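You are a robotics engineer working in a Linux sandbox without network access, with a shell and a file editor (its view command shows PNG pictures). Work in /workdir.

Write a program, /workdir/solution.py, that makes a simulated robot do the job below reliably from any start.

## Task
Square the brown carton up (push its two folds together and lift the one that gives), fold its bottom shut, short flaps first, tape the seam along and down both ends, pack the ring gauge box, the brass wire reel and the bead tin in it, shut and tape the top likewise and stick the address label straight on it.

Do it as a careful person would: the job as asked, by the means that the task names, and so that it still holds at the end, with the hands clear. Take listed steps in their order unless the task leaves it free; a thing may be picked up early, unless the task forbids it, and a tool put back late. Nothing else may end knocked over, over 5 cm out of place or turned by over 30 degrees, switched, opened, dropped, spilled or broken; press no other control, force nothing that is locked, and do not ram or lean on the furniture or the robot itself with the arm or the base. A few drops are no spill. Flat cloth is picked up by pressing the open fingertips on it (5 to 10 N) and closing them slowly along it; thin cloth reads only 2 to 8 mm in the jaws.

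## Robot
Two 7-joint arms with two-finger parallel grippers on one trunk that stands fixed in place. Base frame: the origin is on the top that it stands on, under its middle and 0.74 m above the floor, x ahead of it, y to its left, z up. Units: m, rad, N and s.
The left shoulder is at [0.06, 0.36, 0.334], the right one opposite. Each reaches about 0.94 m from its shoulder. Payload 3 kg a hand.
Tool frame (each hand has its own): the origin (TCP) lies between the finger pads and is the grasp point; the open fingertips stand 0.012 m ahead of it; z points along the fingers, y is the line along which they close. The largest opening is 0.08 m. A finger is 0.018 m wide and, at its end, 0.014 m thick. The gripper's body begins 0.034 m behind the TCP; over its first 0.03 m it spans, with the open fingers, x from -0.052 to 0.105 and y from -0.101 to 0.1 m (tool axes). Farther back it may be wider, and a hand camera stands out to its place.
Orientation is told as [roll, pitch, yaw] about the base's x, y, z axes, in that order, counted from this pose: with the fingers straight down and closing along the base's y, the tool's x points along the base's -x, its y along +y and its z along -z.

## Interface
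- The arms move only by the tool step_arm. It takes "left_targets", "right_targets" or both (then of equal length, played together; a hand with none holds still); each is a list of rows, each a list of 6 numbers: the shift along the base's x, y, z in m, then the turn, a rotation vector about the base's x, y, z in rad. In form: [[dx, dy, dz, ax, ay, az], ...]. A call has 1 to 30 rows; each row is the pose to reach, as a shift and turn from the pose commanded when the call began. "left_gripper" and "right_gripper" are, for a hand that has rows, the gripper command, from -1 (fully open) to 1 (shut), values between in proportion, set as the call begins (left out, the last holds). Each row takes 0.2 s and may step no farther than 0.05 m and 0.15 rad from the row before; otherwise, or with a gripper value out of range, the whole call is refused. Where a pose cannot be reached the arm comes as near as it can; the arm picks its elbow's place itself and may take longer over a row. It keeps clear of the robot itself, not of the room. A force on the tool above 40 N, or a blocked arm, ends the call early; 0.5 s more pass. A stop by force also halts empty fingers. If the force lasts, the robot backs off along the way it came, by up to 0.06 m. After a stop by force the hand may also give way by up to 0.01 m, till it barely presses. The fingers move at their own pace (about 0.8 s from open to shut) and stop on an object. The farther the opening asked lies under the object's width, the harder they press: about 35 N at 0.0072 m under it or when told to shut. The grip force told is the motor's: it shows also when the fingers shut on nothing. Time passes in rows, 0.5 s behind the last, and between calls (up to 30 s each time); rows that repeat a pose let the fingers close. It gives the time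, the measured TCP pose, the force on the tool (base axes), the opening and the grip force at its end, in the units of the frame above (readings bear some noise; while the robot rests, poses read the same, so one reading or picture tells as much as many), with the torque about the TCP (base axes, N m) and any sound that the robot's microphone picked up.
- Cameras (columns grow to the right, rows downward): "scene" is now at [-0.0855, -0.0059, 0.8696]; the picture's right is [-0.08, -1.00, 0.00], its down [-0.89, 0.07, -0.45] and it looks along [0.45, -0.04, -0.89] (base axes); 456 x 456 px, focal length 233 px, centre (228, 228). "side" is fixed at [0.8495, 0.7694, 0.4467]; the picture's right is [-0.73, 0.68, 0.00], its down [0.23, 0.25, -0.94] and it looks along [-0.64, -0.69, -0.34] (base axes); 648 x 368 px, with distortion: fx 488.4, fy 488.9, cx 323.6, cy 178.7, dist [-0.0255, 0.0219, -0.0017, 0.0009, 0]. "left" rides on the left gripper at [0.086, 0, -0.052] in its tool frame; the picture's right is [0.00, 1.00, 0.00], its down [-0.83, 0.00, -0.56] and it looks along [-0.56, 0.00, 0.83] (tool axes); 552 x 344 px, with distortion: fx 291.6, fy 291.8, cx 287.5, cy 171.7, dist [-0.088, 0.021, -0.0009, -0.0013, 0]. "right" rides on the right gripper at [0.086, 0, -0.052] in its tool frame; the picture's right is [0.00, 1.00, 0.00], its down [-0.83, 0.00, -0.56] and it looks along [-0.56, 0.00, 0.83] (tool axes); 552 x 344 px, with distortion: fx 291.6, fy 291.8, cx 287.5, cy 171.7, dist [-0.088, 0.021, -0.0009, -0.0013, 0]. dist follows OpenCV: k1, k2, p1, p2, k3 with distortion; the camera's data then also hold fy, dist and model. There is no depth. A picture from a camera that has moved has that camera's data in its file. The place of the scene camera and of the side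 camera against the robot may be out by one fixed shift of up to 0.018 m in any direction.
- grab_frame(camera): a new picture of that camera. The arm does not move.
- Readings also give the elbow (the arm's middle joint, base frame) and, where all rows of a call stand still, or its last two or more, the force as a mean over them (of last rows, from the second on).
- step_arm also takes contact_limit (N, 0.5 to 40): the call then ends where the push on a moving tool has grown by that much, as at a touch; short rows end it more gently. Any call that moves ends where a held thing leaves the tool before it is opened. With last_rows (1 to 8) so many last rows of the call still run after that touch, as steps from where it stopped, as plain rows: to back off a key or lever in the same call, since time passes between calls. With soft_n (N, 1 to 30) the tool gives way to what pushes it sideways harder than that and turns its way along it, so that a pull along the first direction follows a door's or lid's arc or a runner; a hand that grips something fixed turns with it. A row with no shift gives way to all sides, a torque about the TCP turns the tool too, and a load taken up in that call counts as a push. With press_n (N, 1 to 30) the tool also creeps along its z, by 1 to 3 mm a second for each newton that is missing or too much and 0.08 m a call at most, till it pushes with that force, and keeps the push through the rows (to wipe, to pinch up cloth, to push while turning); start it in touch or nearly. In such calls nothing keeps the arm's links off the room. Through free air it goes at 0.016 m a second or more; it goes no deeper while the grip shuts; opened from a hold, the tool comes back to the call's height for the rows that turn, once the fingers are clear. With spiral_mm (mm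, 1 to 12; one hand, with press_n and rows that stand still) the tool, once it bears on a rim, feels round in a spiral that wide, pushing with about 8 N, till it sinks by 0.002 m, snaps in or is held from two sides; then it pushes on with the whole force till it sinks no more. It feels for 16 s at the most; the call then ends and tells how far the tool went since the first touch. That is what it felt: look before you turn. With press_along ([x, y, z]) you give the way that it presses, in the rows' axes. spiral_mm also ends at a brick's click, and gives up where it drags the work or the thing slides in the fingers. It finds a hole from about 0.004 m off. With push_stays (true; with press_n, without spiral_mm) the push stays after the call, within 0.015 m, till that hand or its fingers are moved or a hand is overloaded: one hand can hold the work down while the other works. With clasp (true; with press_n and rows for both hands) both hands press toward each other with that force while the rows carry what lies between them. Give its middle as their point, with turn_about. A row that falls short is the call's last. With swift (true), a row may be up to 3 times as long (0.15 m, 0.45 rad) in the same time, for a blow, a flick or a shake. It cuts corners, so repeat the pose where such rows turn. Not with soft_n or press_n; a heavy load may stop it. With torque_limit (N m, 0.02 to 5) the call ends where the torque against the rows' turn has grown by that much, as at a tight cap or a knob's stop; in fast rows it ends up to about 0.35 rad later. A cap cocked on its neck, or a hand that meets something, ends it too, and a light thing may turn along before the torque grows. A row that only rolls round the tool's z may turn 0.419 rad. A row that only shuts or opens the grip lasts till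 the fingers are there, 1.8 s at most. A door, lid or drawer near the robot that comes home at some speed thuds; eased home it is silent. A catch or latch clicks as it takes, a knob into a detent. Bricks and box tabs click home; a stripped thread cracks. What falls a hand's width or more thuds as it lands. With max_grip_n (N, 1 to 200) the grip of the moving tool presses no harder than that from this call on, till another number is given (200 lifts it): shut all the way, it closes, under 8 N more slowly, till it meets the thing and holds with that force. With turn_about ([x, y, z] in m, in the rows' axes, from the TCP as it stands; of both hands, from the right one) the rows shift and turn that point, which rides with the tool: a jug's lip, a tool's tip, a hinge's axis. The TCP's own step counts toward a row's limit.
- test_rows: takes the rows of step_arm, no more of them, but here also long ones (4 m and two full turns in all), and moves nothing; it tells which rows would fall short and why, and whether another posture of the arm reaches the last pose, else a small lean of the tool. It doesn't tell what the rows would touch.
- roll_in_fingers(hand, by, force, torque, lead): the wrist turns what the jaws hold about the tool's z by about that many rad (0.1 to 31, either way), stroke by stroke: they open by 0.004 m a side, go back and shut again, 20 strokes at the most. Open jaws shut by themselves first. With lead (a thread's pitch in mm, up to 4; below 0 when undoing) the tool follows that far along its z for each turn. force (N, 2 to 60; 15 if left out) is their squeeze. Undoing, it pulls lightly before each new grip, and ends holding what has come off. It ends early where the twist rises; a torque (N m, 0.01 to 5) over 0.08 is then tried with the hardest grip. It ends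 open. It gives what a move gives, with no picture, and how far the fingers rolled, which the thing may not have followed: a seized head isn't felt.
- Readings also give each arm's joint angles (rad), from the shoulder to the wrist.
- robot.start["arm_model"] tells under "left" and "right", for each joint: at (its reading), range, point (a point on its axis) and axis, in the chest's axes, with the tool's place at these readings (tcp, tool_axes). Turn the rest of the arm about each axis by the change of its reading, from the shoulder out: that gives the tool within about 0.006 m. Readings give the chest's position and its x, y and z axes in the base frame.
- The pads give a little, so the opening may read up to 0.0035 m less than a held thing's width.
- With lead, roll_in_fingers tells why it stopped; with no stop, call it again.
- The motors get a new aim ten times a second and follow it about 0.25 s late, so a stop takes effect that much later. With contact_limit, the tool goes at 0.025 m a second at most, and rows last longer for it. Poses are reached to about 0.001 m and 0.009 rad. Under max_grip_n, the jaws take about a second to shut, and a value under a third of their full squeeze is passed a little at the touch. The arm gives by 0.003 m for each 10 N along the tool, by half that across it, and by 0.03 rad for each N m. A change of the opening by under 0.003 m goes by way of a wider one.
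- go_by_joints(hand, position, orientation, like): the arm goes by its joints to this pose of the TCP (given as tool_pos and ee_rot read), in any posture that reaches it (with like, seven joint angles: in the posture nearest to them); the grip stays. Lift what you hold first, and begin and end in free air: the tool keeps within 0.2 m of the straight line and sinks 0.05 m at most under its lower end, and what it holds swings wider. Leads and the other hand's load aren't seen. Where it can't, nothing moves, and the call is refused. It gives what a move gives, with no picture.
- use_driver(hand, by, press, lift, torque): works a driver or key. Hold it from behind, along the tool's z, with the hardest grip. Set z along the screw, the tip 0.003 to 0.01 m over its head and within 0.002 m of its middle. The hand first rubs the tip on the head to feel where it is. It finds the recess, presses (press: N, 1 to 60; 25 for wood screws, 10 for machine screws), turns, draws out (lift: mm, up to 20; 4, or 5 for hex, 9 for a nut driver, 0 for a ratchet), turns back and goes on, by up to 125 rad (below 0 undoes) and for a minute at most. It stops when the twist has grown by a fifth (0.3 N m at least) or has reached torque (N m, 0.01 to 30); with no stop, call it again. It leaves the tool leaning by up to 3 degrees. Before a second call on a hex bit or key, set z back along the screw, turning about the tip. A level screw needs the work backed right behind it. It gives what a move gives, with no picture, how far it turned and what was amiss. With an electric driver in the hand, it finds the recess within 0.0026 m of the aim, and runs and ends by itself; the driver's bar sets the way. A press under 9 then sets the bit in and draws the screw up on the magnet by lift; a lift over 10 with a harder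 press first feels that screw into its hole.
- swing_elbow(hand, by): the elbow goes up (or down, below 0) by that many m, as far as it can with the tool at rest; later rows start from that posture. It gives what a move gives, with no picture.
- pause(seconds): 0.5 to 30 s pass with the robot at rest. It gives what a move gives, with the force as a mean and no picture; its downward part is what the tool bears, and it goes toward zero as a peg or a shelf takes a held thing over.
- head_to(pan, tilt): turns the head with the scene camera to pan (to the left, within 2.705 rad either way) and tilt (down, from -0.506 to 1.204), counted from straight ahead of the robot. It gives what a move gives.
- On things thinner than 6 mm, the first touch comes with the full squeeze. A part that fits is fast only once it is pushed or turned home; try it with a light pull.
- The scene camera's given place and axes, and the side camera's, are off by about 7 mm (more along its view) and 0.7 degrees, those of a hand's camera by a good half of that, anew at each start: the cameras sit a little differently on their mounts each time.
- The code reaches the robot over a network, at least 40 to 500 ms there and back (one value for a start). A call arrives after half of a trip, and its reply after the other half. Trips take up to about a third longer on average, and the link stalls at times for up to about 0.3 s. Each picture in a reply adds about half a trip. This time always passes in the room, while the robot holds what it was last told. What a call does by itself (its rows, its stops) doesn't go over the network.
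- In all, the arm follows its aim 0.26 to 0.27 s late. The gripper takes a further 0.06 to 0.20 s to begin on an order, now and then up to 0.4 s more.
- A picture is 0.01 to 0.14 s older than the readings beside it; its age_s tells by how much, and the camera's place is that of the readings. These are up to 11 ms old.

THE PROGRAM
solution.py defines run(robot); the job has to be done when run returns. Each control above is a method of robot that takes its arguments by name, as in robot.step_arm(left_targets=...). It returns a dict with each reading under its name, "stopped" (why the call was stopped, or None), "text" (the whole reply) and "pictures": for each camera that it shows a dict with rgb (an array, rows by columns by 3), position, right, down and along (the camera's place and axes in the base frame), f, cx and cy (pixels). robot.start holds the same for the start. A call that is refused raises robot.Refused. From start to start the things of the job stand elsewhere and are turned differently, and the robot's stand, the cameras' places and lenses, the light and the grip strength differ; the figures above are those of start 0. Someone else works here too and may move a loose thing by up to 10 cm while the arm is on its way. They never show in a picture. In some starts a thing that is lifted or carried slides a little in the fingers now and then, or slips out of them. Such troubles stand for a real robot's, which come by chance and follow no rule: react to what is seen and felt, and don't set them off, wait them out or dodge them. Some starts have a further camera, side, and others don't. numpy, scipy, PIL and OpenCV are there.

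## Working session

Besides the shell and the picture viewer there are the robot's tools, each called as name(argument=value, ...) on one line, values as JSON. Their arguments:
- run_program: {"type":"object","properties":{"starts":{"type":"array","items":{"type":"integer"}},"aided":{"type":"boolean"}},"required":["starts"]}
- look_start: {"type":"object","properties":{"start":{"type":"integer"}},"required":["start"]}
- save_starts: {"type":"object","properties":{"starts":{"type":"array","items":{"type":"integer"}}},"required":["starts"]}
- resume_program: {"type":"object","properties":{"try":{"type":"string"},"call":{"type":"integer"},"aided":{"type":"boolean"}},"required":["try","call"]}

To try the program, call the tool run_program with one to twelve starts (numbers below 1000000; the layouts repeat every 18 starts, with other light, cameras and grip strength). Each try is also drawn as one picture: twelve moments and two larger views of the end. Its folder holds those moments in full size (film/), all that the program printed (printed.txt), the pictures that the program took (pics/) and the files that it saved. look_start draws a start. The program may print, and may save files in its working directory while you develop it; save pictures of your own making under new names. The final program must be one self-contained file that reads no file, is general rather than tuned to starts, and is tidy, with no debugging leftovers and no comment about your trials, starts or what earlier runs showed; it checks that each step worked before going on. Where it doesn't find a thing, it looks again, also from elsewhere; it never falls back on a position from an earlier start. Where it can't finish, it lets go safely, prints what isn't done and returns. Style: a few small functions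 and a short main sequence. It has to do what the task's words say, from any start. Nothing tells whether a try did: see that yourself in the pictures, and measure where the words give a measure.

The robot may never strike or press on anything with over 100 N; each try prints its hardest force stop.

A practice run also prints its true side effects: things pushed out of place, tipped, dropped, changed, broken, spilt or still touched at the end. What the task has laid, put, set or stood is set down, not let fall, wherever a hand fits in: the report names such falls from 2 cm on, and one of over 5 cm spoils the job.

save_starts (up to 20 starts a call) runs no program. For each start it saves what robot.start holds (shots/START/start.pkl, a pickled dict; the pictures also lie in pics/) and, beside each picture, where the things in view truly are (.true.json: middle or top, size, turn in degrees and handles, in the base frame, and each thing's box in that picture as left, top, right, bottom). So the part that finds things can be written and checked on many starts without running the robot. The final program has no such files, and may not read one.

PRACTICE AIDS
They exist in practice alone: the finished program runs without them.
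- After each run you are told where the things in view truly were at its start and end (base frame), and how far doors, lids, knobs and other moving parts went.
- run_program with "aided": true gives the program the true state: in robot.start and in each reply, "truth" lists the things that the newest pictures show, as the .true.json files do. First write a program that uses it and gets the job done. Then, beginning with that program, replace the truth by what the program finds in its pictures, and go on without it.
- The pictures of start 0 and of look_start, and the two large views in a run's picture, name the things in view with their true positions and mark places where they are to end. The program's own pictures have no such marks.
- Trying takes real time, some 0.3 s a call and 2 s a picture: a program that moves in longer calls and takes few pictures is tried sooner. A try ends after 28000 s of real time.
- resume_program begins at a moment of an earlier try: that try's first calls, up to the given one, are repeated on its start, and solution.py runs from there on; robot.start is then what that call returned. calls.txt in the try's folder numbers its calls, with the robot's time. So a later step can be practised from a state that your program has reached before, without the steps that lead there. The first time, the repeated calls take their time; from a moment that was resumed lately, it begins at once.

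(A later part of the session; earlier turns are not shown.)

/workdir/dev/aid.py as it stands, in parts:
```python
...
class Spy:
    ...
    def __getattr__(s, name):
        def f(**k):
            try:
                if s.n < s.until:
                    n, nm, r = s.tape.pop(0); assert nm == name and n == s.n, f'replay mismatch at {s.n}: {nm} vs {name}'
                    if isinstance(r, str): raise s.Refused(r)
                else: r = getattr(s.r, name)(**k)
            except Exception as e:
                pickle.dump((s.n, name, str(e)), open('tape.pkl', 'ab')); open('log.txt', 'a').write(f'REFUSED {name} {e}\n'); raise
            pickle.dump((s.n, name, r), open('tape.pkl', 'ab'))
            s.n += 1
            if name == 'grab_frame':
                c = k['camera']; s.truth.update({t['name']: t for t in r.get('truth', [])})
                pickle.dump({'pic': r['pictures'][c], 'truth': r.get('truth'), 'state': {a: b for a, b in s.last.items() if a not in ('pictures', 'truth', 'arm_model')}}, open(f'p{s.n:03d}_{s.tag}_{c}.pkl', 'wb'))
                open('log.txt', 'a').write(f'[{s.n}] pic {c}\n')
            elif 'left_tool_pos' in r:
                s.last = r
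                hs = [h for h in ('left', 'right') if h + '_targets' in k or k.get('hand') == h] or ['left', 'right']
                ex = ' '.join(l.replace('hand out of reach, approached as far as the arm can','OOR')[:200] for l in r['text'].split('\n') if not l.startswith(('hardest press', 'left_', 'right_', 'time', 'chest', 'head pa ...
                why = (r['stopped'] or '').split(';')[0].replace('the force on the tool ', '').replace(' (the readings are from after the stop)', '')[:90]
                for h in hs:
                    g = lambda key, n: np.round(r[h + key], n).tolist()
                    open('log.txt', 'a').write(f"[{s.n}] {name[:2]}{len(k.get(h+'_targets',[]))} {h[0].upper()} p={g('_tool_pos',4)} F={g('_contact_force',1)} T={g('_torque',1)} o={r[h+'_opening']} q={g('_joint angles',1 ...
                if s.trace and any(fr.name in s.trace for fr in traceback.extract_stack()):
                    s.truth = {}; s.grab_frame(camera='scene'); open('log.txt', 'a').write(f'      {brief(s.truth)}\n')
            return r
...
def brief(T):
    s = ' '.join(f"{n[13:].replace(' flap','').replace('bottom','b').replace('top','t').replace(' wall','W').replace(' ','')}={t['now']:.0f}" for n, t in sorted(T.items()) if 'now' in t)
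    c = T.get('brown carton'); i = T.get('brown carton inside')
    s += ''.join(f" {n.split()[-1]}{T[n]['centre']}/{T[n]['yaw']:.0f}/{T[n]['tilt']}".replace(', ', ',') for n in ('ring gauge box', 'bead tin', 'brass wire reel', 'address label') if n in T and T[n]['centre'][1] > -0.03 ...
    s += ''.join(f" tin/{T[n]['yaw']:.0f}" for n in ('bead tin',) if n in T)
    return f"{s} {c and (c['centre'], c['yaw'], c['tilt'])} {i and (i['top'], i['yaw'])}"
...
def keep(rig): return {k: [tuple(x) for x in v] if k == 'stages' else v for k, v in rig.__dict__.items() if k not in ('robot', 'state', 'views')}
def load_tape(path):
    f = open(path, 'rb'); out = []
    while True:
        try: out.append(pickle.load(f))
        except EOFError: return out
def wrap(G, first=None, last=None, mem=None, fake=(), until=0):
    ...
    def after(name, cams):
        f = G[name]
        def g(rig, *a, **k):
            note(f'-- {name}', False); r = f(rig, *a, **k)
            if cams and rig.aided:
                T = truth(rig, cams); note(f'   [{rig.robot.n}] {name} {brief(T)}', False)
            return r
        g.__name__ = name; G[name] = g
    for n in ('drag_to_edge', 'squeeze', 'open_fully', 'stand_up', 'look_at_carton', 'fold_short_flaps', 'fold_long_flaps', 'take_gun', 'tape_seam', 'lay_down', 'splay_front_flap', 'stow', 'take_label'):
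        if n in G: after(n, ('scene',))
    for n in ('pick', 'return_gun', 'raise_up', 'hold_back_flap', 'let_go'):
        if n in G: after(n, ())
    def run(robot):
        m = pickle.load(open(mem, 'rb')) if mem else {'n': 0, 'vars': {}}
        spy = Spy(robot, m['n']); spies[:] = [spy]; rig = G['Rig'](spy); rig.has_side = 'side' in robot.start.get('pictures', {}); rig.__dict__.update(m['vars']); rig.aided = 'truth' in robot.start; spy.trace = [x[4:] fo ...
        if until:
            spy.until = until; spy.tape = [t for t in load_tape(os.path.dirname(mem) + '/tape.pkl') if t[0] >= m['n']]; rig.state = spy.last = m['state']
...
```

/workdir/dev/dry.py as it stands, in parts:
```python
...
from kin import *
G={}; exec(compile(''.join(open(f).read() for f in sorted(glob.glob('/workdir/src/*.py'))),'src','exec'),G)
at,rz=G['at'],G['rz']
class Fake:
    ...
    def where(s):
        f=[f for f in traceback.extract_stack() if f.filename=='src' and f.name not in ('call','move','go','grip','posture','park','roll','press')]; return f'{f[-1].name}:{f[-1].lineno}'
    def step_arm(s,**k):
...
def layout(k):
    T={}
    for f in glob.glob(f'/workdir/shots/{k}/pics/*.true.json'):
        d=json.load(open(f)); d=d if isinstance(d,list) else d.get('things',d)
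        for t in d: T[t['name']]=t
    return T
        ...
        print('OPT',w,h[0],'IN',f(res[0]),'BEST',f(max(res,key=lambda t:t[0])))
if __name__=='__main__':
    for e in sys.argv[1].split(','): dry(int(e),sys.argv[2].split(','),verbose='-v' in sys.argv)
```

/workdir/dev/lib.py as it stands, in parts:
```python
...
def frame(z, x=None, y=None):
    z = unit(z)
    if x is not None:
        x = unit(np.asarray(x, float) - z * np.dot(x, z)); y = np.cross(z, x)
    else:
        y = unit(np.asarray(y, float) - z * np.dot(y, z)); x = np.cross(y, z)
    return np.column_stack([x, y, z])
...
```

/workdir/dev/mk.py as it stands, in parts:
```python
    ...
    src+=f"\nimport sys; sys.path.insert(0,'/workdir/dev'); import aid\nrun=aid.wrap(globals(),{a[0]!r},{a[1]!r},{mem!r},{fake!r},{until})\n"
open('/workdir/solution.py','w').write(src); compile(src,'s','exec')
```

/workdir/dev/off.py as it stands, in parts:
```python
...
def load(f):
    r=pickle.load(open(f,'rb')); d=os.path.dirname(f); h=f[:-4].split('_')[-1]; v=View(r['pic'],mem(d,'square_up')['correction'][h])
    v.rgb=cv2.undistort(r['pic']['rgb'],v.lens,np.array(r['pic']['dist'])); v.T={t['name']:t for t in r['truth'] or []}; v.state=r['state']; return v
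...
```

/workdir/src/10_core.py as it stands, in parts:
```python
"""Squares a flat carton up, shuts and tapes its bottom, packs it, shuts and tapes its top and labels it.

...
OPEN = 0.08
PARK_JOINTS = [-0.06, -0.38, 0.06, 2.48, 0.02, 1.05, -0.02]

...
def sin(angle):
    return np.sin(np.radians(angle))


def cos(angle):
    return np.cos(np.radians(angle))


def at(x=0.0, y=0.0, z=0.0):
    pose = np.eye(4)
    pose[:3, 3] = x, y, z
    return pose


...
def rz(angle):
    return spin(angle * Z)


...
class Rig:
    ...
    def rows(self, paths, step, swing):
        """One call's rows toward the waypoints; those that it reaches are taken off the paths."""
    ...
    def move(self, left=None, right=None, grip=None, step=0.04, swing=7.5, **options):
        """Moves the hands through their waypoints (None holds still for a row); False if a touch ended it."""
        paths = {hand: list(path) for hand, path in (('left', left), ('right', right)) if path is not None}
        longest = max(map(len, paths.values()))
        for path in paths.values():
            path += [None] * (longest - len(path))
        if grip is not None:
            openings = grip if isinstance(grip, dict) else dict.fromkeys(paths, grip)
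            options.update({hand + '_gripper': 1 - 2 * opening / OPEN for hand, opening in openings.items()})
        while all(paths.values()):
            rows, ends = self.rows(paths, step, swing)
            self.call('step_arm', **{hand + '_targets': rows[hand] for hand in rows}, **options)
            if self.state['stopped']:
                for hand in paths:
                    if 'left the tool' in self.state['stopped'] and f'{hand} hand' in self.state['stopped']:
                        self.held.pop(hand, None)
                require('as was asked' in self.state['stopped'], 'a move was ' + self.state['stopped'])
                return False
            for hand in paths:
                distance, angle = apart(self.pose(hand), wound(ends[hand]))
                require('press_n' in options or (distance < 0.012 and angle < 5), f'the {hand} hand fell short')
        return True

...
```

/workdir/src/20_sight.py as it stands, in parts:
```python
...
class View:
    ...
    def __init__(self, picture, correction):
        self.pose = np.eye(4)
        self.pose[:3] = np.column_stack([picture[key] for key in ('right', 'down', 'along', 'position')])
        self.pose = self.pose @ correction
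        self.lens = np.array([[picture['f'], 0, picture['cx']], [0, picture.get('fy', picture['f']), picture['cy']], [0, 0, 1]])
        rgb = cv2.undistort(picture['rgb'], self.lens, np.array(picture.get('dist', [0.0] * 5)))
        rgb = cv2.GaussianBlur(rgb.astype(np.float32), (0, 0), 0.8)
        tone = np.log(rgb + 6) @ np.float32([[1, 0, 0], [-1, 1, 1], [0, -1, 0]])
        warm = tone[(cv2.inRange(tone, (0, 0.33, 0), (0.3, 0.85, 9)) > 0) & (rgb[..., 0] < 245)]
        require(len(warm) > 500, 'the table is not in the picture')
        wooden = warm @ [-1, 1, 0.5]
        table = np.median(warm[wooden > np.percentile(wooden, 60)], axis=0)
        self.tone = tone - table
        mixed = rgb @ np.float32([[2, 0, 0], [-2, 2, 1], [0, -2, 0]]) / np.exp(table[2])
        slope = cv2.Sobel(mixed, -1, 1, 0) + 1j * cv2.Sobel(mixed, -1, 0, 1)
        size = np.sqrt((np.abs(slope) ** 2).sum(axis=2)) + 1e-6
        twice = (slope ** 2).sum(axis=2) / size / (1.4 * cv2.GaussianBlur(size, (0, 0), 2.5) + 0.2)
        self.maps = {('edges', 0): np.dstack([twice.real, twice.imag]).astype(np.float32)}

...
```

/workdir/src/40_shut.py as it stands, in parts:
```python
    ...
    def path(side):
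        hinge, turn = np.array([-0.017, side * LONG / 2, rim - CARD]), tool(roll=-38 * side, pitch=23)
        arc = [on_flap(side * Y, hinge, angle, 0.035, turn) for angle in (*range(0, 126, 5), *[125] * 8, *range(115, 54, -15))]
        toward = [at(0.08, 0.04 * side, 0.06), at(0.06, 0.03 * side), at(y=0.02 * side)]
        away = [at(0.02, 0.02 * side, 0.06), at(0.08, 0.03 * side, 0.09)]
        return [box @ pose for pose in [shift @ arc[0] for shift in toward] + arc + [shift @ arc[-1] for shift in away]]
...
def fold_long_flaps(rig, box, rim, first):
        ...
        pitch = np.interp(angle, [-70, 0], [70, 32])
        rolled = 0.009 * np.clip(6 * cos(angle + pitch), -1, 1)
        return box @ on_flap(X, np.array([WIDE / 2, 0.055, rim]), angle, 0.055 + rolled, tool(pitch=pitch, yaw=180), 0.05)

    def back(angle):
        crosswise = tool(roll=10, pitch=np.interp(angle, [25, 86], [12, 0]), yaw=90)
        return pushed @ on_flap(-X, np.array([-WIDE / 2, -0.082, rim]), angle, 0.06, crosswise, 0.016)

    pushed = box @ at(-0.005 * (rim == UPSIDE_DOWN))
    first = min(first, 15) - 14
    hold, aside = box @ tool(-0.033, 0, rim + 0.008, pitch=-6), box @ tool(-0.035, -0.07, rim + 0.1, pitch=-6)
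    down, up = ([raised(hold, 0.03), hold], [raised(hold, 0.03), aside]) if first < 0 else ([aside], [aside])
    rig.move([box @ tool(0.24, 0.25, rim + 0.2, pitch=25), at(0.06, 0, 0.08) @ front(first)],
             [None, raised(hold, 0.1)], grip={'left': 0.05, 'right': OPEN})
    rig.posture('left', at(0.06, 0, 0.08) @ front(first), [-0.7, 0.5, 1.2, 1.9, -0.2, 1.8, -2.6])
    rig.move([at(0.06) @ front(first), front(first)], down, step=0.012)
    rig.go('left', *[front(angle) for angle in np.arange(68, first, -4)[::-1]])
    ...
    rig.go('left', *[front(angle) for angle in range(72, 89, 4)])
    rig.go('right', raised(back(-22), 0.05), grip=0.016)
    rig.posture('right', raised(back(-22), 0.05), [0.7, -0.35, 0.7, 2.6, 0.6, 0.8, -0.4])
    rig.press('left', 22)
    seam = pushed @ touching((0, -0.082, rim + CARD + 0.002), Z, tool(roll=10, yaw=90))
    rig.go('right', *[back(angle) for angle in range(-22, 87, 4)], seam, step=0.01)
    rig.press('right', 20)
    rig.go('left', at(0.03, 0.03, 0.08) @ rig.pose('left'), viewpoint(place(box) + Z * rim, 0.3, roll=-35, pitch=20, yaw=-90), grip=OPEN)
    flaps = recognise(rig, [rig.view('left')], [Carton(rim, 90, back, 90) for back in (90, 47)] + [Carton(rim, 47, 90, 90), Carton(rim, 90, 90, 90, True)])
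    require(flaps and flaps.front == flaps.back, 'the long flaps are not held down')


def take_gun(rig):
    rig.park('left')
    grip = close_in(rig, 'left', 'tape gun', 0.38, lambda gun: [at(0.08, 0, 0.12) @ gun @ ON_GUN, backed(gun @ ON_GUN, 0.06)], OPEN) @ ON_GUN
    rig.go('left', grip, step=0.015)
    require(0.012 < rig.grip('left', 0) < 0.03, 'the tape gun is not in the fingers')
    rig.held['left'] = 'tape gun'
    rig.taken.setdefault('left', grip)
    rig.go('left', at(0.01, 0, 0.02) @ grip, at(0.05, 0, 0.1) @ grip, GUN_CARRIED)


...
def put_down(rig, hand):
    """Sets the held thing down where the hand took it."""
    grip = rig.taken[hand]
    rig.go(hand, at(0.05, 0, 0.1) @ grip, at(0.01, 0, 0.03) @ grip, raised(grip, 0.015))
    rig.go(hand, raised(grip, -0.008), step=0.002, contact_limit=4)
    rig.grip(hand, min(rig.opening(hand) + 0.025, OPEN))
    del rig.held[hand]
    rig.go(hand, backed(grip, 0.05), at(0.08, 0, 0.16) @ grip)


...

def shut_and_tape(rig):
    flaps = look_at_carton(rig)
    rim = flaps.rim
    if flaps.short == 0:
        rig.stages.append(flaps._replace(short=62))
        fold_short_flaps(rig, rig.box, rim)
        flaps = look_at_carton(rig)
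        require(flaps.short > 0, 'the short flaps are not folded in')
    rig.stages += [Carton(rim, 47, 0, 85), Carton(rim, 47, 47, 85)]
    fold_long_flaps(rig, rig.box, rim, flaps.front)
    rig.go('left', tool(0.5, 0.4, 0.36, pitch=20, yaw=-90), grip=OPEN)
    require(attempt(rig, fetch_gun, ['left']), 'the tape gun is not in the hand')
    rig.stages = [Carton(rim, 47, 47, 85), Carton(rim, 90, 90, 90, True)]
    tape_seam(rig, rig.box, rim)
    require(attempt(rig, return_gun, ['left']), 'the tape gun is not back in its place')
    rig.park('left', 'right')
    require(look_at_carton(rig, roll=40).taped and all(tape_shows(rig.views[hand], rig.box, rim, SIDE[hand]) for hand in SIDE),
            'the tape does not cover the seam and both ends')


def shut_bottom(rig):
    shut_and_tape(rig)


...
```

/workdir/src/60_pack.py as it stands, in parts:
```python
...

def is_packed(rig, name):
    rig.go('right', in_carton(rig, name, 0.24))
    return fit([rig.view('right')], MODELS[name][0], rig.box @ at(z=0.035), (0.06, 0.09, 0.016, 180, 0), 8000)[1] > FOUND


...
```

```bash
cd /workdir/dev; cat > vk.py <<'E'
"""vectorised kinematics, sphere model and posture optimiser (right arm; left by mirroring)"""
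import numpy as np
from scipy.spatial.transform import Rotation as Rot
LO = np.array([-2.862, -1.728, -2.862, 0.105, -2.862, -0.576, -3.648]); HI = np.array([2.862, 1.728, 2.862, 3.037, 2.862, 3.124, 2.077])
S0 = np.array([.06, -.36, .334]); M4 = np.diag([1., -1, 1, 1]); M3 = np.array([1., -1, 1])
def Rz(a):
    c, s = np.cos(a), np.sin(a); R = np.zeros(np.shape(a) + (3, 3)); R[..., 0, 0] = R[..., 1, 1] = c; R[..., 1, 0] = s; R[..., 0, 1] = -s; R[..., 2, 2] = 1; return R
def Ry(a):
    c, s = np.cos(a), np.sin(a); R = np.zeros(np.shape(a) + (3, 3)); R[..., 0, 0] = R[..., 2, 2] = c; R[..., 0, 2] = s; R[..., 2, 0] = -s; R[..., 1, 1] = 1; return R
def chain(q):
    R1 = Rz(q[..., 0]); R2 = R1 @ Ry(q[..., 1]); R3 = R2 @ Rz(q[..., 2]); E = S0 + R3 @ [.0825, 0, .316]
    R4 = R3 @ Ry(q[..., 3]); W = E + R4 @ [-.0825, 0, .384]; R5 = R4 @ Rz(q[..., 4]); R6 = R5 @ Ry(q[..., 5])
    F = W - .088 * R6[..., 0]; R7 = R6 @ Rz(q[..., 6]); T = F + .207 * R7[..., 2]; S = S0 + 0 * E
    return T, R7, np.stack([S, S, S, E, W, W, F], -2), np.stack([R1[..., 2], R1[..., 1], R2[..., 2], R3[..., 1], R4[..., 2], R5[..., 1], R6[..., 2]], -2)
def jac(q):
    T, R, P, A = chain(q); return T, R, np.concatenate([np.cross(A, T[..., None, :] - P), A], -1).swapaxes(-1, -2)
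def mir(h, P): return P if h == 'right' else M4 @ P @ M4
def fk(h, q):
    T, R, *_ = chain(np.asarray(q, float)); P = np.eye(4); P[:3, :3] = R; P[:3, 3] = T; return mir(h, P)
def family(h, P, ds=0.2, n=1500, lim=(2.0, 2.2)):
    P = mir(h, P); p, R = P[:3, 3], P[:3, :3]; a, b = np.hypot(.0825, .316), np.hypot(.0825, .384); off = np.arctan2(.0825, .316) + np.arctan2(.0825, .384)
    q7 = np.linspace(LO[6], HI[6], n); R6 = R @ Rz(-q7); W = p - .207 * R[:, 2] + .088 * R6[..., 0] - S0
    out = []
    with np.errstate(invalid='ignore'):
        q4 = np.arccos(((W * W).sum(1) - a * a - b * b) / (2 * a * b)) + off
        w4 = Ry(-q4) @ [.0825, 0, .316] + [-.0825, 0, .384]; w6 = np.einsum('nji,nj->ni', R6, W); s5 = np.arcsin(-w6[:, 1] / w4[:, 0])
        for q5 in (s5, (2 * np.pi - s5) % (2 * np.pi) - np.pi):
            w5 = np.einsum('nij,nj->ni', Rz(-q5), w4); q6 = (np.arctan2(w5[:, 0], w5[:, 2]) - np.arctan2(w6[:, 0], w6[:, 2]) + 1) % (2 * np.pi) - 1
            R3 = R6 @ Ry(-q6) @ Rz(-q5) @ Ry(-q4)
            for sg in (1, -1):
                out.append(np.c_[np.arctan2(sg * R3[:, 1, 2], sg * R3[:, 0, 2]), sg * np.arccos(np.clip(R3[:, 2, 2], -1, 1)), np.arctan2(sg * R3[:, 2, 1], -sg * R3[:, 2, 0]), q4, q5, q6, q7])
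        Q = np.vstack(out); Q = Q[((Q >= LO) & (Q <= HI)).all(1)]
    Q = Q[(abs(Q[:, 0]) < lim[0]) & (abs(Q[:, 2]) < lim[1])]; keep = []
    while len(Q): keep.append(Q[0]); Q = Q[np.linalg.norm(Q - Q[0], axis=1) > ds]
    return np.array(keep).reshape(-1, 7)
def track(h, q, poses, step=.025):
    """q (N,7) -> Q (N,T,7), smallest singular value (N,T), error (N,T)"""
    q = np.array(q, float); out, sv, err = [], [], []; prev = None; W = np.array([1, 1, 1, .3, .3, .3])[:, None]
    for P in poses:
        P = mir(h, P)
        if prev is not None and np.allclose(P, prev, atol=1e-6): out.append(q); sv.append(sv[-1]); err.append(err[-1]); continue
        prev = P if prev is None else prev
        a = Rot.from_matrix(P[:3, :3] @ prev[:3, :3].T).as_rotvec(); d = P[:3, 3] - prev[:3, 3]; n = int(max(np.linalg.norm(d) / step, np.linalg.norm(a) / (3 * step))) + 1
        for i in [*range(1, n + 1), n]:
            T, R, J = jac(q); D = (Rot.from_rotvec(a * i / n).as_matrix() @ prev[:3, :3]) @ R.swapaxes(1, 2)
            e = np.c_[prev[:3, 3] + d * i / n - T, (D[:, 2, 1] - D[:, 1, 2]) / 2, (D[:, 0, 2] - D[:, 2, 0]) / 2, (D[:, 1, 0] - D[:, 0, 1]) / 2]
            dq = (J.swapaxes(1, 2) @ np.linalg.solve(J @ J.swapaxes(1, 2) + 2e-5 * np.eye(6), e[..., None]))[..., 0]; q = q + np.clip(dq, -.4, .4)
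        JW = J * W; out.append(q); sv.append(np.sqrt(np.abs(np.linalg.eigvalsh(JW @ JW.swapaxes(1, 2))[:, 0]))); err.append(np.linalg.norm(e[:, :3], axis=1)); prev = P
    return np.stack(out, 1), np.stack(sv, 1), np.stack(err, 1)
LINKS = [('base', .095, 2), ('l1', .065, 3), ('l2', .062, 3), ('l3', .062, 3), ('l4', .06, 3), ('l5', .06, 2), ('l5b', .04, 3), ('l6', .055, 2), ('l7', .048, 3), ('l7b', .03, 1), ('hand', .032, 5), ('cam', .02, 2), ('box', .02, 1), ('fing', .012, 2)]
NAME = np.array([n for n, r, k in LINKS for _ in range(k)]); RAD = np.array([r for n, r, k in LINKS for _ in range(k)], 'f')
def idx(*names): return np.flatnonzero(np.isin(NAME, names))
def spheres(h, q, opening=.04):
    T, R, P, A = chain(q); S, E, W, F = (P[..., i, :] for i in (0, 3, 4, 6)); a = [A[..., i, :] for i in range(7)]; x, y, z = (R[..., i] for i in range(3)); o = np.asarray(opening)[..., None] / 2 + .008
    seg = {'base': (S * [1, 1, 0], S * [1, 1, .3]), 'l1': (S * [1, 1, .42], S), 'l2': (S - .06 * a[1], S + .06 * a[1]), 'l3': (S + .07 * a[2], S + .24 * a[2]), 'l4': (E - .06 * a[3], E + .06 * a[3]),
           'l5': (W - .31 * a[4], W - .21 * a[4]), 'l5b': (W - .2 * a[4] - .08 * a[5], W - .08 * a[5]), 'l6': (W - .07 * a[5], W + .01 * a[5]), 'l7': (F - .04 * z, F + .08 * z), 'l7b': (F + .082 * z + .06 * x,) * 2,
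           'hand': (T - .075 * y - .065 * z, T + .075 * y - .065 * z), 'cam': (T + .05 * x - .075 * z, T + .09 * x - .06 * z), 'box': (T - .037 * x - .065 * z,) * 2, 'fing': (T - o * y - .005 * z, T + o * y - .005 * z)}
    C = np.stack([seg[n][0] + (seg[n][1] - seg[n][0]) * t for n, r, k in LINKS for t in np.linspace(0, 1, k)], -2).astype('f')
    return C if h == 'right' else C * M3.astype('f')
POLE = np.array([(-.09 * t, 0, .85 * t, .025) for t in np.linspace(0, 1, 24)] + [(x, 0, .085, .035) for x in (-.06, 0, .06)] + [(0, 0, .02, .05)], 'f')
def gaps(A, ra, B, rb):
    d = (A * A).sum(-1)[..., :, None] + (B * B).sum(-1)[..., None, :] - 2 * A @ B.swapaxes(-1, -2)
    return np.sqrt(np.maximum(d, 0)) - ra[:, None] - rb
def boxgap(C, r, frame, size):
    L = np.abs((C - frame[:3, 3]) @ frame[:3, :3]) - np.divide(size, 2)
    return np.linalg.norm(np.maximum(L, 0), axis=-1) + np.minimum(L.max(-1), 0) - r
FAR, NEAR, HAND, FORE = idx('l5b', 'l6', 'l7', 'l7b', 'hand', 'cam', 'box', 'fing'), idx('base', 'l1', 'l2'), idx('hand', 'cam', 'box'), idx('l5', 'l5b')
ARM = idx('base', 'l1', 'l2', 'l3', 'l4', 'l5', 'l5b', 'l6', 'l7', 'l7b'); MOV = idx('l3', 'l4', 'l5', 'l5b', 'l6', 'l7', 'l7b'); ALLH = idx('hand', 'cam', 'box', 'fing'); ALL = np.r_[MOV, ALLH]
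def pair(A, i, B, j): return gaps(A[..., i, :], RAD[i], B[..., j, :], RAD[j]).min((-1, -2))
def pole(A): return gaps(A[..., ALL, :], RAD[ALL], POLE[:, :3], POLE[:, 3]).min((-1, -2))
E
cat > plan.py <<'E'
"""records the program's paths with an ideal robot and optimises its postures"""
import sys, glob, json, traceback, numpy as np
from vk import *
np.set_printoptions(precision=2, suppress=True, linewidth=200)
def program(extra=''):
    G = {}; exec(compile(''.join(open(f).read() for f in sorted(glob.glob('/workdir/src/*.py'))) + extra, 'src', 'exec'), G); return G
DOWN = np.diag([-1., 1, -1, 1]); HANDS = ('left', 'right'); SKIP = ('call', 'move', 'go', 'grip', 'posture', 'roll', 'press', '<lambda>', '<listcomp>', '<genexpr>', 'hold')
class Ideal:
    Refused = RuntimeError
    def __init__(s, G):
        s.P = {h: fk(h, G['PARK_JOINTS']) for h in HANDS}; s.o = dict.fromkeys(HANDS, .08); s.rows = []; s.posts = [(0, h, 'park', np.array(G['PARK_JOINTS'])) for h in HANDS]; s.start = s.state(); s.rig = None; s.row()
    def state(s, stop=None):
        d = {'stopped': stop, 'text': ''}
        for h, P in s.P.items(): d.update({h + '_tool_pos': P[:3, 3], h + '_ee_rot': Rot.from_matrix((P @ DOWN)[:3, :3]).as_euler('xyz'), h + '_contact_force': np.zeros(3), h + '_torque': np.zeros(3), h + '_opening': s.o[h], h + '_joint angles': np.full(7, 9.)})
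        return d
    def where(s):
        f = [f for f in traceback.extract_stack() if f.filename == 'src' and f.name not in SKIP]; s.stack = [x.name for x in f]; return f'{f[-1].name}:{f[-1].lineno}' if f else 'start'
    def row(s, w='start', force=False):
        if s.rows and not force and all(np.linalg.norm(s.P[h][:3, 3] - s.rows[-1]['P'][h][:3, 3]) < .022 and np.trace(s.P[h][:3, :3].T @ s.rows[-1]['P'][h][:3, :3]) > 2.99 for h in HANDS): return
        s.rows.append({'w': w, 'P': dict(s.P), 'o': dict(s.o), 'stack': getattr(s, 'stack', []), 'box': getattr(s.rig, 'box', None), 'stages': list(getattr(s.rig, 'stages', [])), 'held': dict(getattr(s.rig, 'held', {}))})
    def step_arm(s, **k):
        w = s.where(); P0 = dict(s.P); hs = [h for h in HANDS if h + '_targets' in k]; n = len(k[hs[0] + '_targets'])
        for h in hs:
            if h + '_gripper' in k: s.o[h] = .04 * (1 - k[h + '_gripper']) or (.047 if w.startswith('pick') else 0)
        for i in range(n):
            for h in hs:
                r = np.array(k[h + '_targets'][i]); P = P0[h].copy(); P[:3, 3] += r[:3]; P[:3, :3] = Rot.from_rotvec(r[3:]).as_matrix() @ P[:3, :3]; s.P[h] = P
            if 'contact_limit' in k and w.startswith('tape_seam') and i == int(n * .6): break
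            s.row(w, i == n - 1)
        return s.state('as was asked' if 'contact_limit' in k and w[:4] not in ('pick', 'stow') else None)
    def go_by_joints(s, hand, position, orientation, like):
        P = np.eye(4); P[:3, 3] = position; P[:3, :3] = Rot.from_euler('xyz', orientation).as_matrix(); s.P[hand] = P @ DOWN; w = s.where()
        s.posts.append((len(s.rows), hand, 'park' if w.startswith('park') else w, np.array(like))); s.row(w, True); return s.state()
    def grab_frame(s, **k): pass
    def pause(s, **k): return s.state()
def layout(k):
    T = {}
    for f in glob.glob(f'/workdir/shots/{k}/pics/*.true.json'):
        d = json.load(open(f)); d = d if isinstance(d, list) else d.get('things', d)
        for t in d: T[t['name']] = t
    return T
def soft(x, good, scale): return np.maximum(0, (good - x) / scale) ** 2
GOOD = {'lim': (.25, .2), 'sv': (.06, .02), 'err': (-.002, .004), 'own': (.035, .03), 'fore': (.02, .03), 'pole': (.04, .03), 'env': (.03, .025), 'arms': (.075, .04), 'cross': (.04, .03)}
class Stretch:
    """one hand from a posture point to its next"""
    def __init__(s, rows, t0, t1, h, name, like, env, only=False):
        s.t0, s.t1, s.h, s.name, s.like = t0, t1, h, name, like; R = rows[t0:t1]; s.w = [r['w'] for r in R]
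        F = family(h, R[0]['P'][h], .05 if only or name == 'park' else .17, lim=(2.6, 2.6))
        s.dead = not len(F)
        if s.dead: F = like[None]
        if only or name == 'park': F = F[[np.linalg.norm(F - like, axis=1).argmin()]]
        s.Q, sv, err = track(h, F, [r['P'][h] for r in R]); s.C = C = spheres(h, s.Q, np.array([r['o'][h] for r in R]))
        s.m = {'lim': np.minimum(s.Q - LO, HI - s.Q).min(-1), 'sv': sv, 'err': -err, 'own': pair(C, FAR, C, NEAR), 'fore': pair(C, HAND, C, FORE), 'pole': pole(C), 'env': np.stack([env(r, h, C[:, i]) for i, r in enumerate(R)], 1)}
        s.cost = sum(soft(v.min(1), *GOOD[k]) + .5 * soft(v, *GOOD[k]).mean(1) for k, v in s.m.items()); s.i = s.near(like)
    def near(s, like): return np.linalg.norm(s.Q[:, 0] - like, axis=1).argmin()
def between(A, B): return {'arms': pair(A, ARM, B, ARM), 'cross': np.minimum(pair(A, ARM, B, ALLH), pair(A, ALLH, B, ARM))}
class Plan:
    def __init__(s, rows, posts, env, only=False):
        s.S = []; s.rows = rows
        for h in HANDS:
            ps = [p for p in posts if p[1] == h]
            s.S += [Stretch(rows, p[0], t1, h, p[2], p[3], env, only) for p, t1 in zip(ps, [p[0] for p in ps[1:]] + [len(rows)]) if t1 > p[0]]
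    def other(s, st): return np.concatenate([x.C[x.i] for x in s.S if x.h != st.h])[st.t0:st.t1]
    def costs(s, st):
        c = st.cost.copy(); ok = np.flatnonzero(c < c.min() + 12); c += 50; c[ok] -= 50
        c[ok] += sum(soft(v.min(1), *GOOD[k]) + .5 * soft(v, *GOOD[k]).mean(1) for k, v in between(st.C[ok], s.other(st)).items())
        for x in s.S:
            if x.h == st.h and x.t1 == st.t0: c += jump(st.Q[:, 0] - x.Q[x.i, -1])
            if x.h == st.h and x.t0 == st.t1: c += jump(st.Q[:, -1] - x.Q[x.i, 0])
        return c
    def report(s, all=False, tag=''):
        tot = 0
        for st in sorted(s.S, key=lambda x: x.t0):
            m = {**{k: v[st.i] for k, v in st.m.items()}, **between(st.C[st.i], s.other(st))}; c = sum(soft(v.min(), *GOOD[k]) for k, v in m.items()); tot += c
            bad = [f"{k}{np.minimum(st.Q[st.i, v.argmin()] - LO, HI - st.Q[st.i, v.argmin()]).argmin() + 1 if k == 'lim' else ''}={v.min():.3f}@{st.w[v.argmin()]}" for k, v in m.items() if soft(v.min(), *GOOD[k]) > .55]
            j = [np.linalg.norm(st.Q[st.i, 0] - x.Q[x.i, -1]) for x in s.S if x.h == st.h and x.t1 == st.t0]
            if j and j[0] > 2.2: bad.append(f'jump={j[0]:.1f}')
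            if bad or all or st.dead: print(tag, st.name, st.h[0].upper(), 'DEAD' if st.dead else str(np.round(st.Q[st.i, 0], 1).tolist()).replace(', ', ' '), *bad)
        return tot
def jump(d): d = np.linalg.norm(d, axis=-1); return .04 * d + .5 * np.maximum(d - 2, 0) ** 2
def optimise(plans, rounds=3, start_free=False):
    """one like-vector for each named posture point, over all plans"""
    names = list(dict.fromkeys((st.name, st.h) for p in plans for st in sorted(p.S, key=lambda x: x.t0) if st.name != 'park')); out = {}
    if start_free:
        for p in plans:
            for st in p.S: st.i = st.cost.argmin()
    for _ in range(rounds):
        for key in names:
            sts = [(p, st) for p in plans for st in p.S if (st.name, st.h) == key]; C = [p.costs(st) for p, st in sts]
            cand = np.round(np.vstack([st.Q[np.argsort(c)[:12], 0] for (p, st), c in zip(sts, C)]), 1)
            like = min(cand, key=lambda l: sum(c[st.near(l)] ** 1.5 + .01 * np.linalg.norm(st.Q[st.near(l), 0] - l) for (p, st), c in zip(sts, C))); out[key] = like
            for p, st in sts: st.i = st.near(like)
    return out
E
cat > scen.py <<'E'
"""scen.py LAYOUTS phases [-o] [-a]: checks (or optimises) the postures"""
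from plan import *
EDGE={11:.372,12:.372,16:.372,13:.322}
GUN={0:(0.0675,0.559,10),2:(0.062,0.641,-10),6:(0.016,0.56,10),11:(0.037,0.641,-9.5),12:(0.016,0.56,10),16:(0.037,0.641,-9.5),13:(-0.04,0.595,1)}
def record(k, phases, G=None, spot=None):
    G = G or program(); at, rz = G['at'], G['rz']; f = Ideal(G); f.rig = rig = G['Rig'](f); T = layout(k); fr = lambda n: at(*T[n]['centre']) @ rz(T[n]['yaw'])
    G['Rig'].view = lambda s, h: None
    g = GUN.get(k, GUN[0]); known = {'tape gun': at(*g[:2], .029) @ rz(g[2]), 'address label': fr('address label') @ rz(-90), **{n: fr(n) for n in G['ITEMS']}}
    known['tray'] = at(*np.mean([known[n][:3, 3] for n in G['ITEMS']], axis=0)); c = T.get('brown carton', {'centre': [.25, .135], 'yaw': 90})
    known['flat carton'] = at(*c['centre'][:2]) @ rz(c['yaw'] - 90) @ at(0, -.105); rig.things = dict(known)
    def glance(rig, view, name, reach=0):
        if name != 'flat carton': rig.things[name] = known[name]
        return True
    G.update(require=lambda c, m: None, glance=glance, fit=lambda v, m, guess, *a: (guess, 1.0), tape_shows=lambda *a: True, is_packed0=G['is_packed'])
    G['is_packed'] = lambda rig, n: G['is_packed0'](rig, n) and 'right' in rig.taken and rig.held.get('last') == n
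    stow = G['stow']; G['stow'] = lambda rig, n: (stow(rig, n), rig.held.update(last=n))
    G['recognise'] = lambda rig, v, st: st[0] if st[0].front == 90 == st[0].back else st[-1]; G['attempt'] = lambda rig, f, *a: f(rig) or True; G['settle'](rig, at(EDGE.get(k, .422)))
    if spot is not None: rig.spot = spot
    rig.box = rig.spot
    for p in phases:
        rig.stages = [G['Carton'](*((G['UPSIDE_DOWN'], 0) if p == 'shut_bottom' else (G['UPRIGHT'], G['SPLAY'])), 0, 0)]; G[p](rig)
    feeder = known['address label'] @ at(-.026, 0, -.0375); edge = EDGE.get(k, .422)
    def env(r, h, C):
        g = boxgap(C[:, MOV], RAD[MOV], at(edge - 1, 0, -.05), (2, 3, .1)).min(1)
        g = np.minimum(g, boxgap(C[:, MOV], RAD[MOV], feeder, (.12, .12, .075)).min(1))
        if r['stages'] and {'pack', 'shut_and_tape'} & set(r['stack']):
            H = r['stages'][0].rim + (.075 if 'tape_seam' not in r['stack'] else 0); g = np.minimum(g, .015 + boxgap(C[:, MOV], RAD[MOV], r['box'] @ at(z=H / 2), (.16, .22, H)).min(1))
        return g
    return f, env
if __name__ == '__main__':
    ks = sys.argv[1].split(','); plans = []
    for k in ks:
        f, env = record(int(k), sys.argv[2].split(',')); plans.append(Plan(f.rows, f.posts, env, '-o' not in sys.argv))
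    if '-o' in sys.argv:
        for key, like in optimise(plans).items(): print(*key, like.tolist())
    for k, p in zip(ks, plans): print(k, 'total %.1f' % p.report('-a' in sys.argv, k))
E
time python scen.py 0,11,13 shut_bottom,shut_top | cut -c1-230
```

```text
0 park L [-0.1 -0.4 0.1 2.5 0.0 1.0 -0.0] env=0.004@fold_short_flaps:665
0 park R [-0.1 -0.4 0.1 2.5 0.0 1.0 -0.0] env=0.004@fold_short_flaps:665
0 fold_long_flaps:685 L [-0.7 0.5 1.2 1.8 -0.2 1.8 -2.7] err=-0.006@fold_long_flaps:687
0 park L [-0.0 -0.4 0.0 2.5 0.0 1.0 -0.0] jump=3.6
0 fetch_gun:713 L [-1.2 0.5 1.1 2.0 -0.5 1.4 -0.2] arms=0.036@tape_seam:770
0 hold_back_flap:781 R [-0.1 -0.4 1.2 2.5 0.5 0.9 0.9] pole=-0.030@hold_back_flap:782 arms=0.036@tape_seam:770
0 park L [-0.0 -0.4 0.0 2.5 0.0 1.0 -0.0] env=0.004@fold_short_flaps:665
0 park R [-0.0 -0.4 0.0 2.5 0.0 1.0 -0.0] env=0.004@fold_short_flaps:665
0 park L [-0.0 -0.4 0.0 2.5 0.0 1.0 -0.0] jump=3.5
0 hold_back_flap:781 R [-0.5 -0.5 1.6 2.5 0.7 0.7 0.8] pole=-0.058@hold_back_flap:782
0 total 26.0
11 park L [-0.1 -0.4 0.1 2.5 0.0 1.0 -0.0] env=0.004@fold_short_flaps:665
11 park R [-0.1 -0.4 0.1 2.5 0.0 1.0 -0.0] env=0.004@fold_short_flaps:665
11 park L [-0.0 -0.4 0.0 2.5 0.0 1.0 -0.0] jump=3.6
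11 hold_back_flap:781 R [-0.1 -0.5 1.2 2.5 0.6 0.9 0.9] pole=-0.032@hold_back_flap:782
11 park L [-0.0 -0.4 0.0 2.5 0.0 1.0 -0.0] env=0.004@fold_short_flaps:665
11 park R [-0.0 -0.4 0.0 2.5 0.0 1.0 -0.0] env=0.004@fold_short_flaps:665
11 park L [-0.0 -0.4 0.0 2.5 0.0 1.0 -0.0] jump=3.5
11 hold_back_flap:781 R [-0.4 -0.4 1.6 2.6 0.7 0.7 0.9] pole=-0.053@hold_back_flap:782
11 total 23.5
13 park L [-0.1 -0.4 0.1 2.5 0.0 1.0 -0.0] lim4=0.015@fold_short_flaps:665 env=0.004@fold_short_flaps:665
13 park R [-0.1 -0.4 0.1 2.5 0.0 1.0 -0.0] env=0.004@fold_short_flaps:665
13 park L [-0.0 -0.4 0.0 2.5 0.0 1.0 -0.0] lim4=0.041@close_in:496 jump=3.6
13 fetch_gun:713 L [-1.2 0.5 1.1 2.0 -0.5 1.4 -0.2] sv=0.042@tape_seam:767
13 hold_back_flap:781 R [0.1 -0.6 1.2 2.6 0.7 0.9 1.0] pole=-0.007@hold_back_flap:782
13 return_gun:732 L [0.0 0.3 -0.3 2.0 -0.0 1.3 -0.6] lim4=0.038@put_down:720
13 park L [-0.0 -0.4 0.0 2.5 0.0 1.0 -0.0] lim4=0.007@fold_short_flaps:665 env=0.004@fold_short_flaps:665
13 park R [-0.0 -0.4 0.0 2.5 0.0 1.0 -0.0] env=0.004@fold_short_flaps:665
13 fold_long_flaps:691 R [0.8 -0.3 0.7 2.7 0.7 0.6 -0.5] sv=0.042@fold_long_flaps:694
13 park L [-0.0 -0.4 0.0 2.5 0.0 1.0 -0.0] lim4=0.041@close_in:496 jump=3.6
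13 hold_back_flap:781 R [-0.1 -0.4 1.5 2.6 0.7 0.7 1.0] pole=-0.023@tape_seam:774
13 return_gun:732 L [0.0 0.3 -0.3 2.0 -0.0 1.3 -0.6] lim4=0.038@put_down:720
13 total 23.9
real	0m3.383s
user	0m3.509s
sys	0m0.048s
```

```bash
cd /workdir/dev; python scen.py 11 shut_top -a | cut -c1-200; cat > /tmp/cal.py <<'E'
import sys; sys.path.insert(0,'/workdir/dev')
import glob,numpy as np
from vk import *
from aid import load_tape
for d in sorted(glob.glob('/workdir/runs/046_*')):
    T=[(n+1,r) for n,name,r in load_tape(d+'/tape.pkl') if not isinstance(r,str) and 'left_joint angles' in r and name!='grab_frame']
    C={h:spheres(h,np.array([r[h+'_joint angles'] for n,r in T])) for h in ('left','right')}; N=np.array([n for n,r in T])
    p=pole(C['right']); a=pair(C['left'],ARM,C['right'],ARM); i=p.argmin()
    print(d[-11:],'pole',[(N[i],round(p[i],3)) for i in np.argsort(p)[:3]],np.round(T[i][1]['right_joint angles'],1),'arms',[(int(N[i]),round(float(a[i]),3)) for i in np.argsort(a)[:6]])
E
python /tmp/cal.py | sed 's/np.int64//g;s/np.float32//g'
```

```text
11 park L [-0.1 -0.4 0.1 2.5 0.0 1.0 -0.0] env=0.004@fold_short_flaps:665
11 park R [-0.1 -0.4 0.1 2.5 0.0 1.0 -0.0] env=0.004@fold_short_flaps:665
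11 fold_long_flaps:685 L [-0.3 1.1 0.9 1.4 -0.2 2.2 -2.5]
11 fold_long_flaps:691 R [0.7 -0.2 0.7 2.6 0.6 0.6 -0.5]
11 park L [-0.0 -0.4 0.0 2.5 0.0 1.0 -0.0] jump=3.5
11 fetch_gun:713 L [-1.2 0.5 1.1 2.0 -0.5 1.4 -0.2]
11 hold_back_flap:781 R [-0.4 -0.4 1.6 2.6 0.7 0.7 0.9] pole=-0.053@hold_back_flap:782
11 return_gun:732 L [0.0 0.3 -0.3 2.0 -0.0 1.3 -0.6]
11 park L [-0.0 -0.4 0.0 2.5 0.0 1.0 -0.0]
11 park R [-0.0 -0.4 0.0 2.5 0.0 1.0 -0.0]
11 total 13.7
046_start67 pole [((98), (-0.008)), ((96), (-0.008)), ((97), (-0.008))] [ 0.9 -0.6  0.6  2.7  0.7  1.  -0.7] arms [(8, 0.048), (9, 0.057), (67, 0.061), (64, 0.076), (95, 0.083), (94, 0.087)]
046_start71 pole [((90), (-0.01)), ((101), (-0.008)), ((100), (-0.008))] [-0.4 -0.6  1.7  2.4  0.2  0.7  1.4] arms [(269, 0.009), (268, 0.02), (228, 0.036), (224, 0.037), (225, 0.038), (96, 0.045)]
046_start73 pole [((101), (-0.009)), ((102), (-0.009)), ((100), (-0.009))] [-0.4 -0.6  1.8  2.4  0.2  0.6  1.3] arms [(270, 0.02), (271, 0.024), (230, 0.036), (269, 0.044), (227, 0.045), (226, 0.046)]
046_start74 pole [((99), (-0.009)), ((101), (-0.009)), ((98), (-0.009))] [-0.4 -0.6  1.8  2.4  0.2  0.7  1.4] arms [(268, 0.012), (267, 0.017), (227, 0.038), (266, 0.043), (96, 0.048), (224, 0.049)]
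046_start78 pole [((107), (-0.004)), ((105), (-0.003)), ((106), (-0.003))] [-0.4 -0.6  1.8  2.4  0.2  0.6  1.3] arms [(275, 0.014), (274, 0.016), (234, 0.037), (273, 0.039), (231, 0.041), (230, 0.041)]
046_start79 pole [((99), (-0.005)), ((101), (-0.005)), ((100), (-0.005))] [-0.4 -0.6  1.7  2.4  0.2  0.6  1.3] arms [(96, 0.055), (56, 0.057), (53, 0.062), (95, 0.067), (128, 0.068), (97, 0.068)]
046_start83 pole [((8), (-0.038)), ((9), (-0.036)), ((100), (-0.006))] [-1.  -0.7  2.4  2.1  0.8  0.6 -0.2] arms [(230, 0.009), (236, 0.034), (235, 0.034), (232, 0.034), (237, 0.034), (233, 0.034)]
046_start85 pole [((99), (0.01)), ((100), (0.01)), ((101), (0.01))] [-0.5 -0.3  1.9  2.3 -0.2  0.7  1.8] arms [(228, -0.019), (240, 0.004), (242, 0.004), (241, 0.004), (238, 0.004), (239, 0.004)]
```

```bash
cd /workdir/dev; cat > /tmp/t.py <<'E'
import sys; sys.path.insert(0,'/workdir/dev')
from scen import *
f,env=record(11,['shut_top']); p=Plan(f.rows,f.posts,env,True)
Q={h:np.concatenate([x.Q[x.i] for x in p.S if x.h==h]) for h in HANDS}; C={h:np.concatenate([x.C[x.i] for x in p.S if x.h==h]) for h in HANDS}
a=pair(C['left'],ARM,C['right'],ARM)
for t,r in enumerate(f.rows[:-1]):
    if r['w']!=f.rows[t+1]['w'] and r['w'].startswith(('fold','look_at_c')): print(r['w'],r['P']['left'][:3,3],Q['left'][t].round(1),r['P']['right'][:3,3],Q['right'][t].round(1),round(a[t],3))
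E
python /tmp/t.py | head -14
```

```text
look_at_carton:517 [0.43 0.25 0.28] [ 0.   0.2  0.1  2.   0.4  2.  -0.3] [ 0.39 -0.    0.29] [0.2 0.2 0.3 2.  0.7 1.6 0. ] 0.24
fold_short_flaps:665 [0.36 0.23 0.23] [ 0.  -0.2  0.1  2.6  0.6  1.3 -0.6] [0.32 0.01 0.23] [ 0.4 -0.2  0.4  2.6  1.3  0.8 -0.1] 0.276
look_at_carton:517 [0.43 0.25 0.28] [ 0.   0.2  0.1  2.   0.4  2.  -0.3] [ 0.39 -0.    0.29] [0.2 0.2 0.3 2.  0.7 1.6 0. ] 0.24
fold_long_flaps:683 [0.5  0.16 0.18] [-0.1  0.9  0.6  1.4 -0.1  2.1 -2.7] [0.25 0.14 0.21] [ 0.7  0.1  0.5  2.2 -0.3  0.8  1.6] 0.073
fold_long_flaps:685 [0.5  0.16 0.18] [-0.3  1.1  0.9  1.4 -0.2  2.2 -2.5] [0.25 0.14 0.21] [ 0.7  0.1  0.5  2.2 -0.3  0.8  1.6] 0.086
fold_long_flaps:686 [0.44 0.16 0.1 ] [-0.3  1.1  0.9  1.6 -0.3  1.9 -2.5] [0.25 0.14 0.11] [ 0.8  0.4  0.4  2.3 -0.5  0.6  1.8] 0.105
fold_long_flaps:687 [0.33 0.18 0.14] [-1.1  0.5  1.5  2.6 -0.3  1.1 -2.5] [0.25 0.14 0.11] [ 0.8  0.4  0.4  2.3 -0.5  0.6  1.8] 0.06
fold_long_flaps:688 [0.33 0.18 0.14] [-1.1  0.5  1.5  2.6 -0.3  1.1 -2.5] [0.23 0.07 0.2 ] [ 0.7 -0.1  0.5  2.5 -0.1  0.7  1.5] 0.108
fold_long_flaps:689 [0.32 0.18 0.13] [-1.   0.5  1.5  2.6 -0.4  1.1 -2.5] [0.23 0.07 0.2 ] [ 0.7 -0.1  0.5  2.5 -0.1  0.7  1.5] 0.104
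fold_long_flaps:690 [0.32 0.18 0.13] [-1.   0.5  1.5  2.6 -0.4  1.1 -2.5] [0.15 0.07 0.22] [ 1.  -0.2  0.4  2.6  0.5  0.6 -0.5] 0.163
fold_long_flaps:691 [0.32 0.18 0.13] [-1.   0.5  1.5  2.6 -0.4  1.1 -2.5] [0.15 0.07 0.22] [ 0.7 -0.2  0.7  2.6  0.6  0.6 -0.5] 0.163
fold_long_flaps:692 [0.32 0.18 0.13] [-1.   0.5  1.5  2.6 -0.4  1.1 -2.5] [0.15 0.07 0.22] [ 0.7 -0.2  0.7  2.6  0.6  0.6 -0.5] 0.163
fold_long_flaps:694 [0.32 0.18 0.13] [-1.   0.5  1.5  2.6 -0.4  1.1 -2.5] [0.27 0.06 0.12] [ 0.6  0.2  0.5  2.6 -0.1  0.2 -0.2] 0.084
fold_long_flaps:695 [0.32 0.18 0.13] [-1.   0.5  1.5  2.6 -0.4  1.1 -2.5] [0.27 0.06 0.12] [ 0.6  0.2  0.5  2.6 -0.1  0.2 -0.2] 0.084
```

```bash
cd /workdir/dev; head -c 900 ../runs/046_start71/calls.txt; cat > /tmp/args.py <<'E'
# recover the calls' arguments by replaying the recorded replies
import sys; sys.path.insert(0,'/workdir/dev')
import glob,pickle,numpy as np,re
from aid import load_tape
out=[]
for d in sorted(glob.glob('/workdir/runs/046_*')):
    src=open(d+'/solution.py').read().split('\nimport sys; sys.path')[0]; G={}; exec(src,G); G['print']=lambda *a:None
    T=[t for t in load_tape(d+'/tape.pkl') if not (t[1]=='grab_frame' and 'scene' in t[2]['pictures'])]
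    class R:
        Refused=RuntimeError; start=pickle.load(open(d+'/mem_survey.pkl','rb'))['state']; last=start
        def __getattr__(s,name):
            def f(**k):
                n,nm,r=T.pop(0); assert nm==name,(n,nm,name)
                if isinstance(r,str): raise RuntimeError(r)
                if name in('step_arm','go_by_joints'):
                    keep=lambda r:{a:b for a,b in r.items() if a not in('pictures','truth','arm_model')}
                    out.append((d[-11:],n+1,name,k,keep(s.last),keep(r)))
                if name!='grab_frame': s.last=r
                return r
            return f
    try: G['run'](R())
    except Exception as e: print(d,repr(e)[:100])
    print(d,len(out),flush=True)
pickle.dump(out,open('/tmp/calls.pkl','wb'))
E
time python /tmp/args.py
```

```text
1 2.8 s step_arm
2 3.2 s grab_frame
3 3.9 s grab_frame
4 4.6 s grab_frame
5 5.2 s grab_frame
6 8.4 s step_arm
7 8.8 s grab_frame
8 14.5 s step_arm
9 16.4 s step_arm
10 20.1 s step_arm
11 23.8 s step_arm
12 26.0 s step_arm
13 26.4 s grab_frame
14 27.1 s grab_frame
15 30.4 s step_arm
16 32.3 s step_arm
17 35.6 s step_arm
18 38.0 s step_arm
19 40.3 s step_arm
20 45.8 s step_arm
21 48.6 s step_arm
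22 48.9 s grab_frame
23 53.8 s step_arm
24 56.0 s go_by_joints
25 58.0 s step_arm
26 59.8 s step_arm
27 62.0 s step_arm
28 69.0 s step_arm
29 70.3 s step_arm
30 86.2 s pause
31 88.9 s step_arm
32 91.4 s step_arm
33 91.8 s grab_frame
34 98.7 s step_arm
35 101.0 s step_arm
36 101.4 s grab_frame
37 103.9 s step_arm
38 105.2 s step_arm
39 109.1 s step_arm
40 111.1 s go_by_joints
41 114.2 s step_arm
42 114.6 s grab_frame
43 115.2 s grab_frame
44 116.0 s grab_frame
45 123.0 s step_arm
46 128.9 s step_arm/workdir/runs/046_start67 113
/workdir/runs/046_start71 364
/workdir/runs/046_start73 617
/workdir/runs/046_start74 867
/workdir/runs/046_start78 1123
/workdir/runs/046_start79 1284
/workdir/runs/046_start83 1512
/workdir/runs/046_start85 1726
real	1m3.167s
user	1m3.905s
sys	0m2.939s
```

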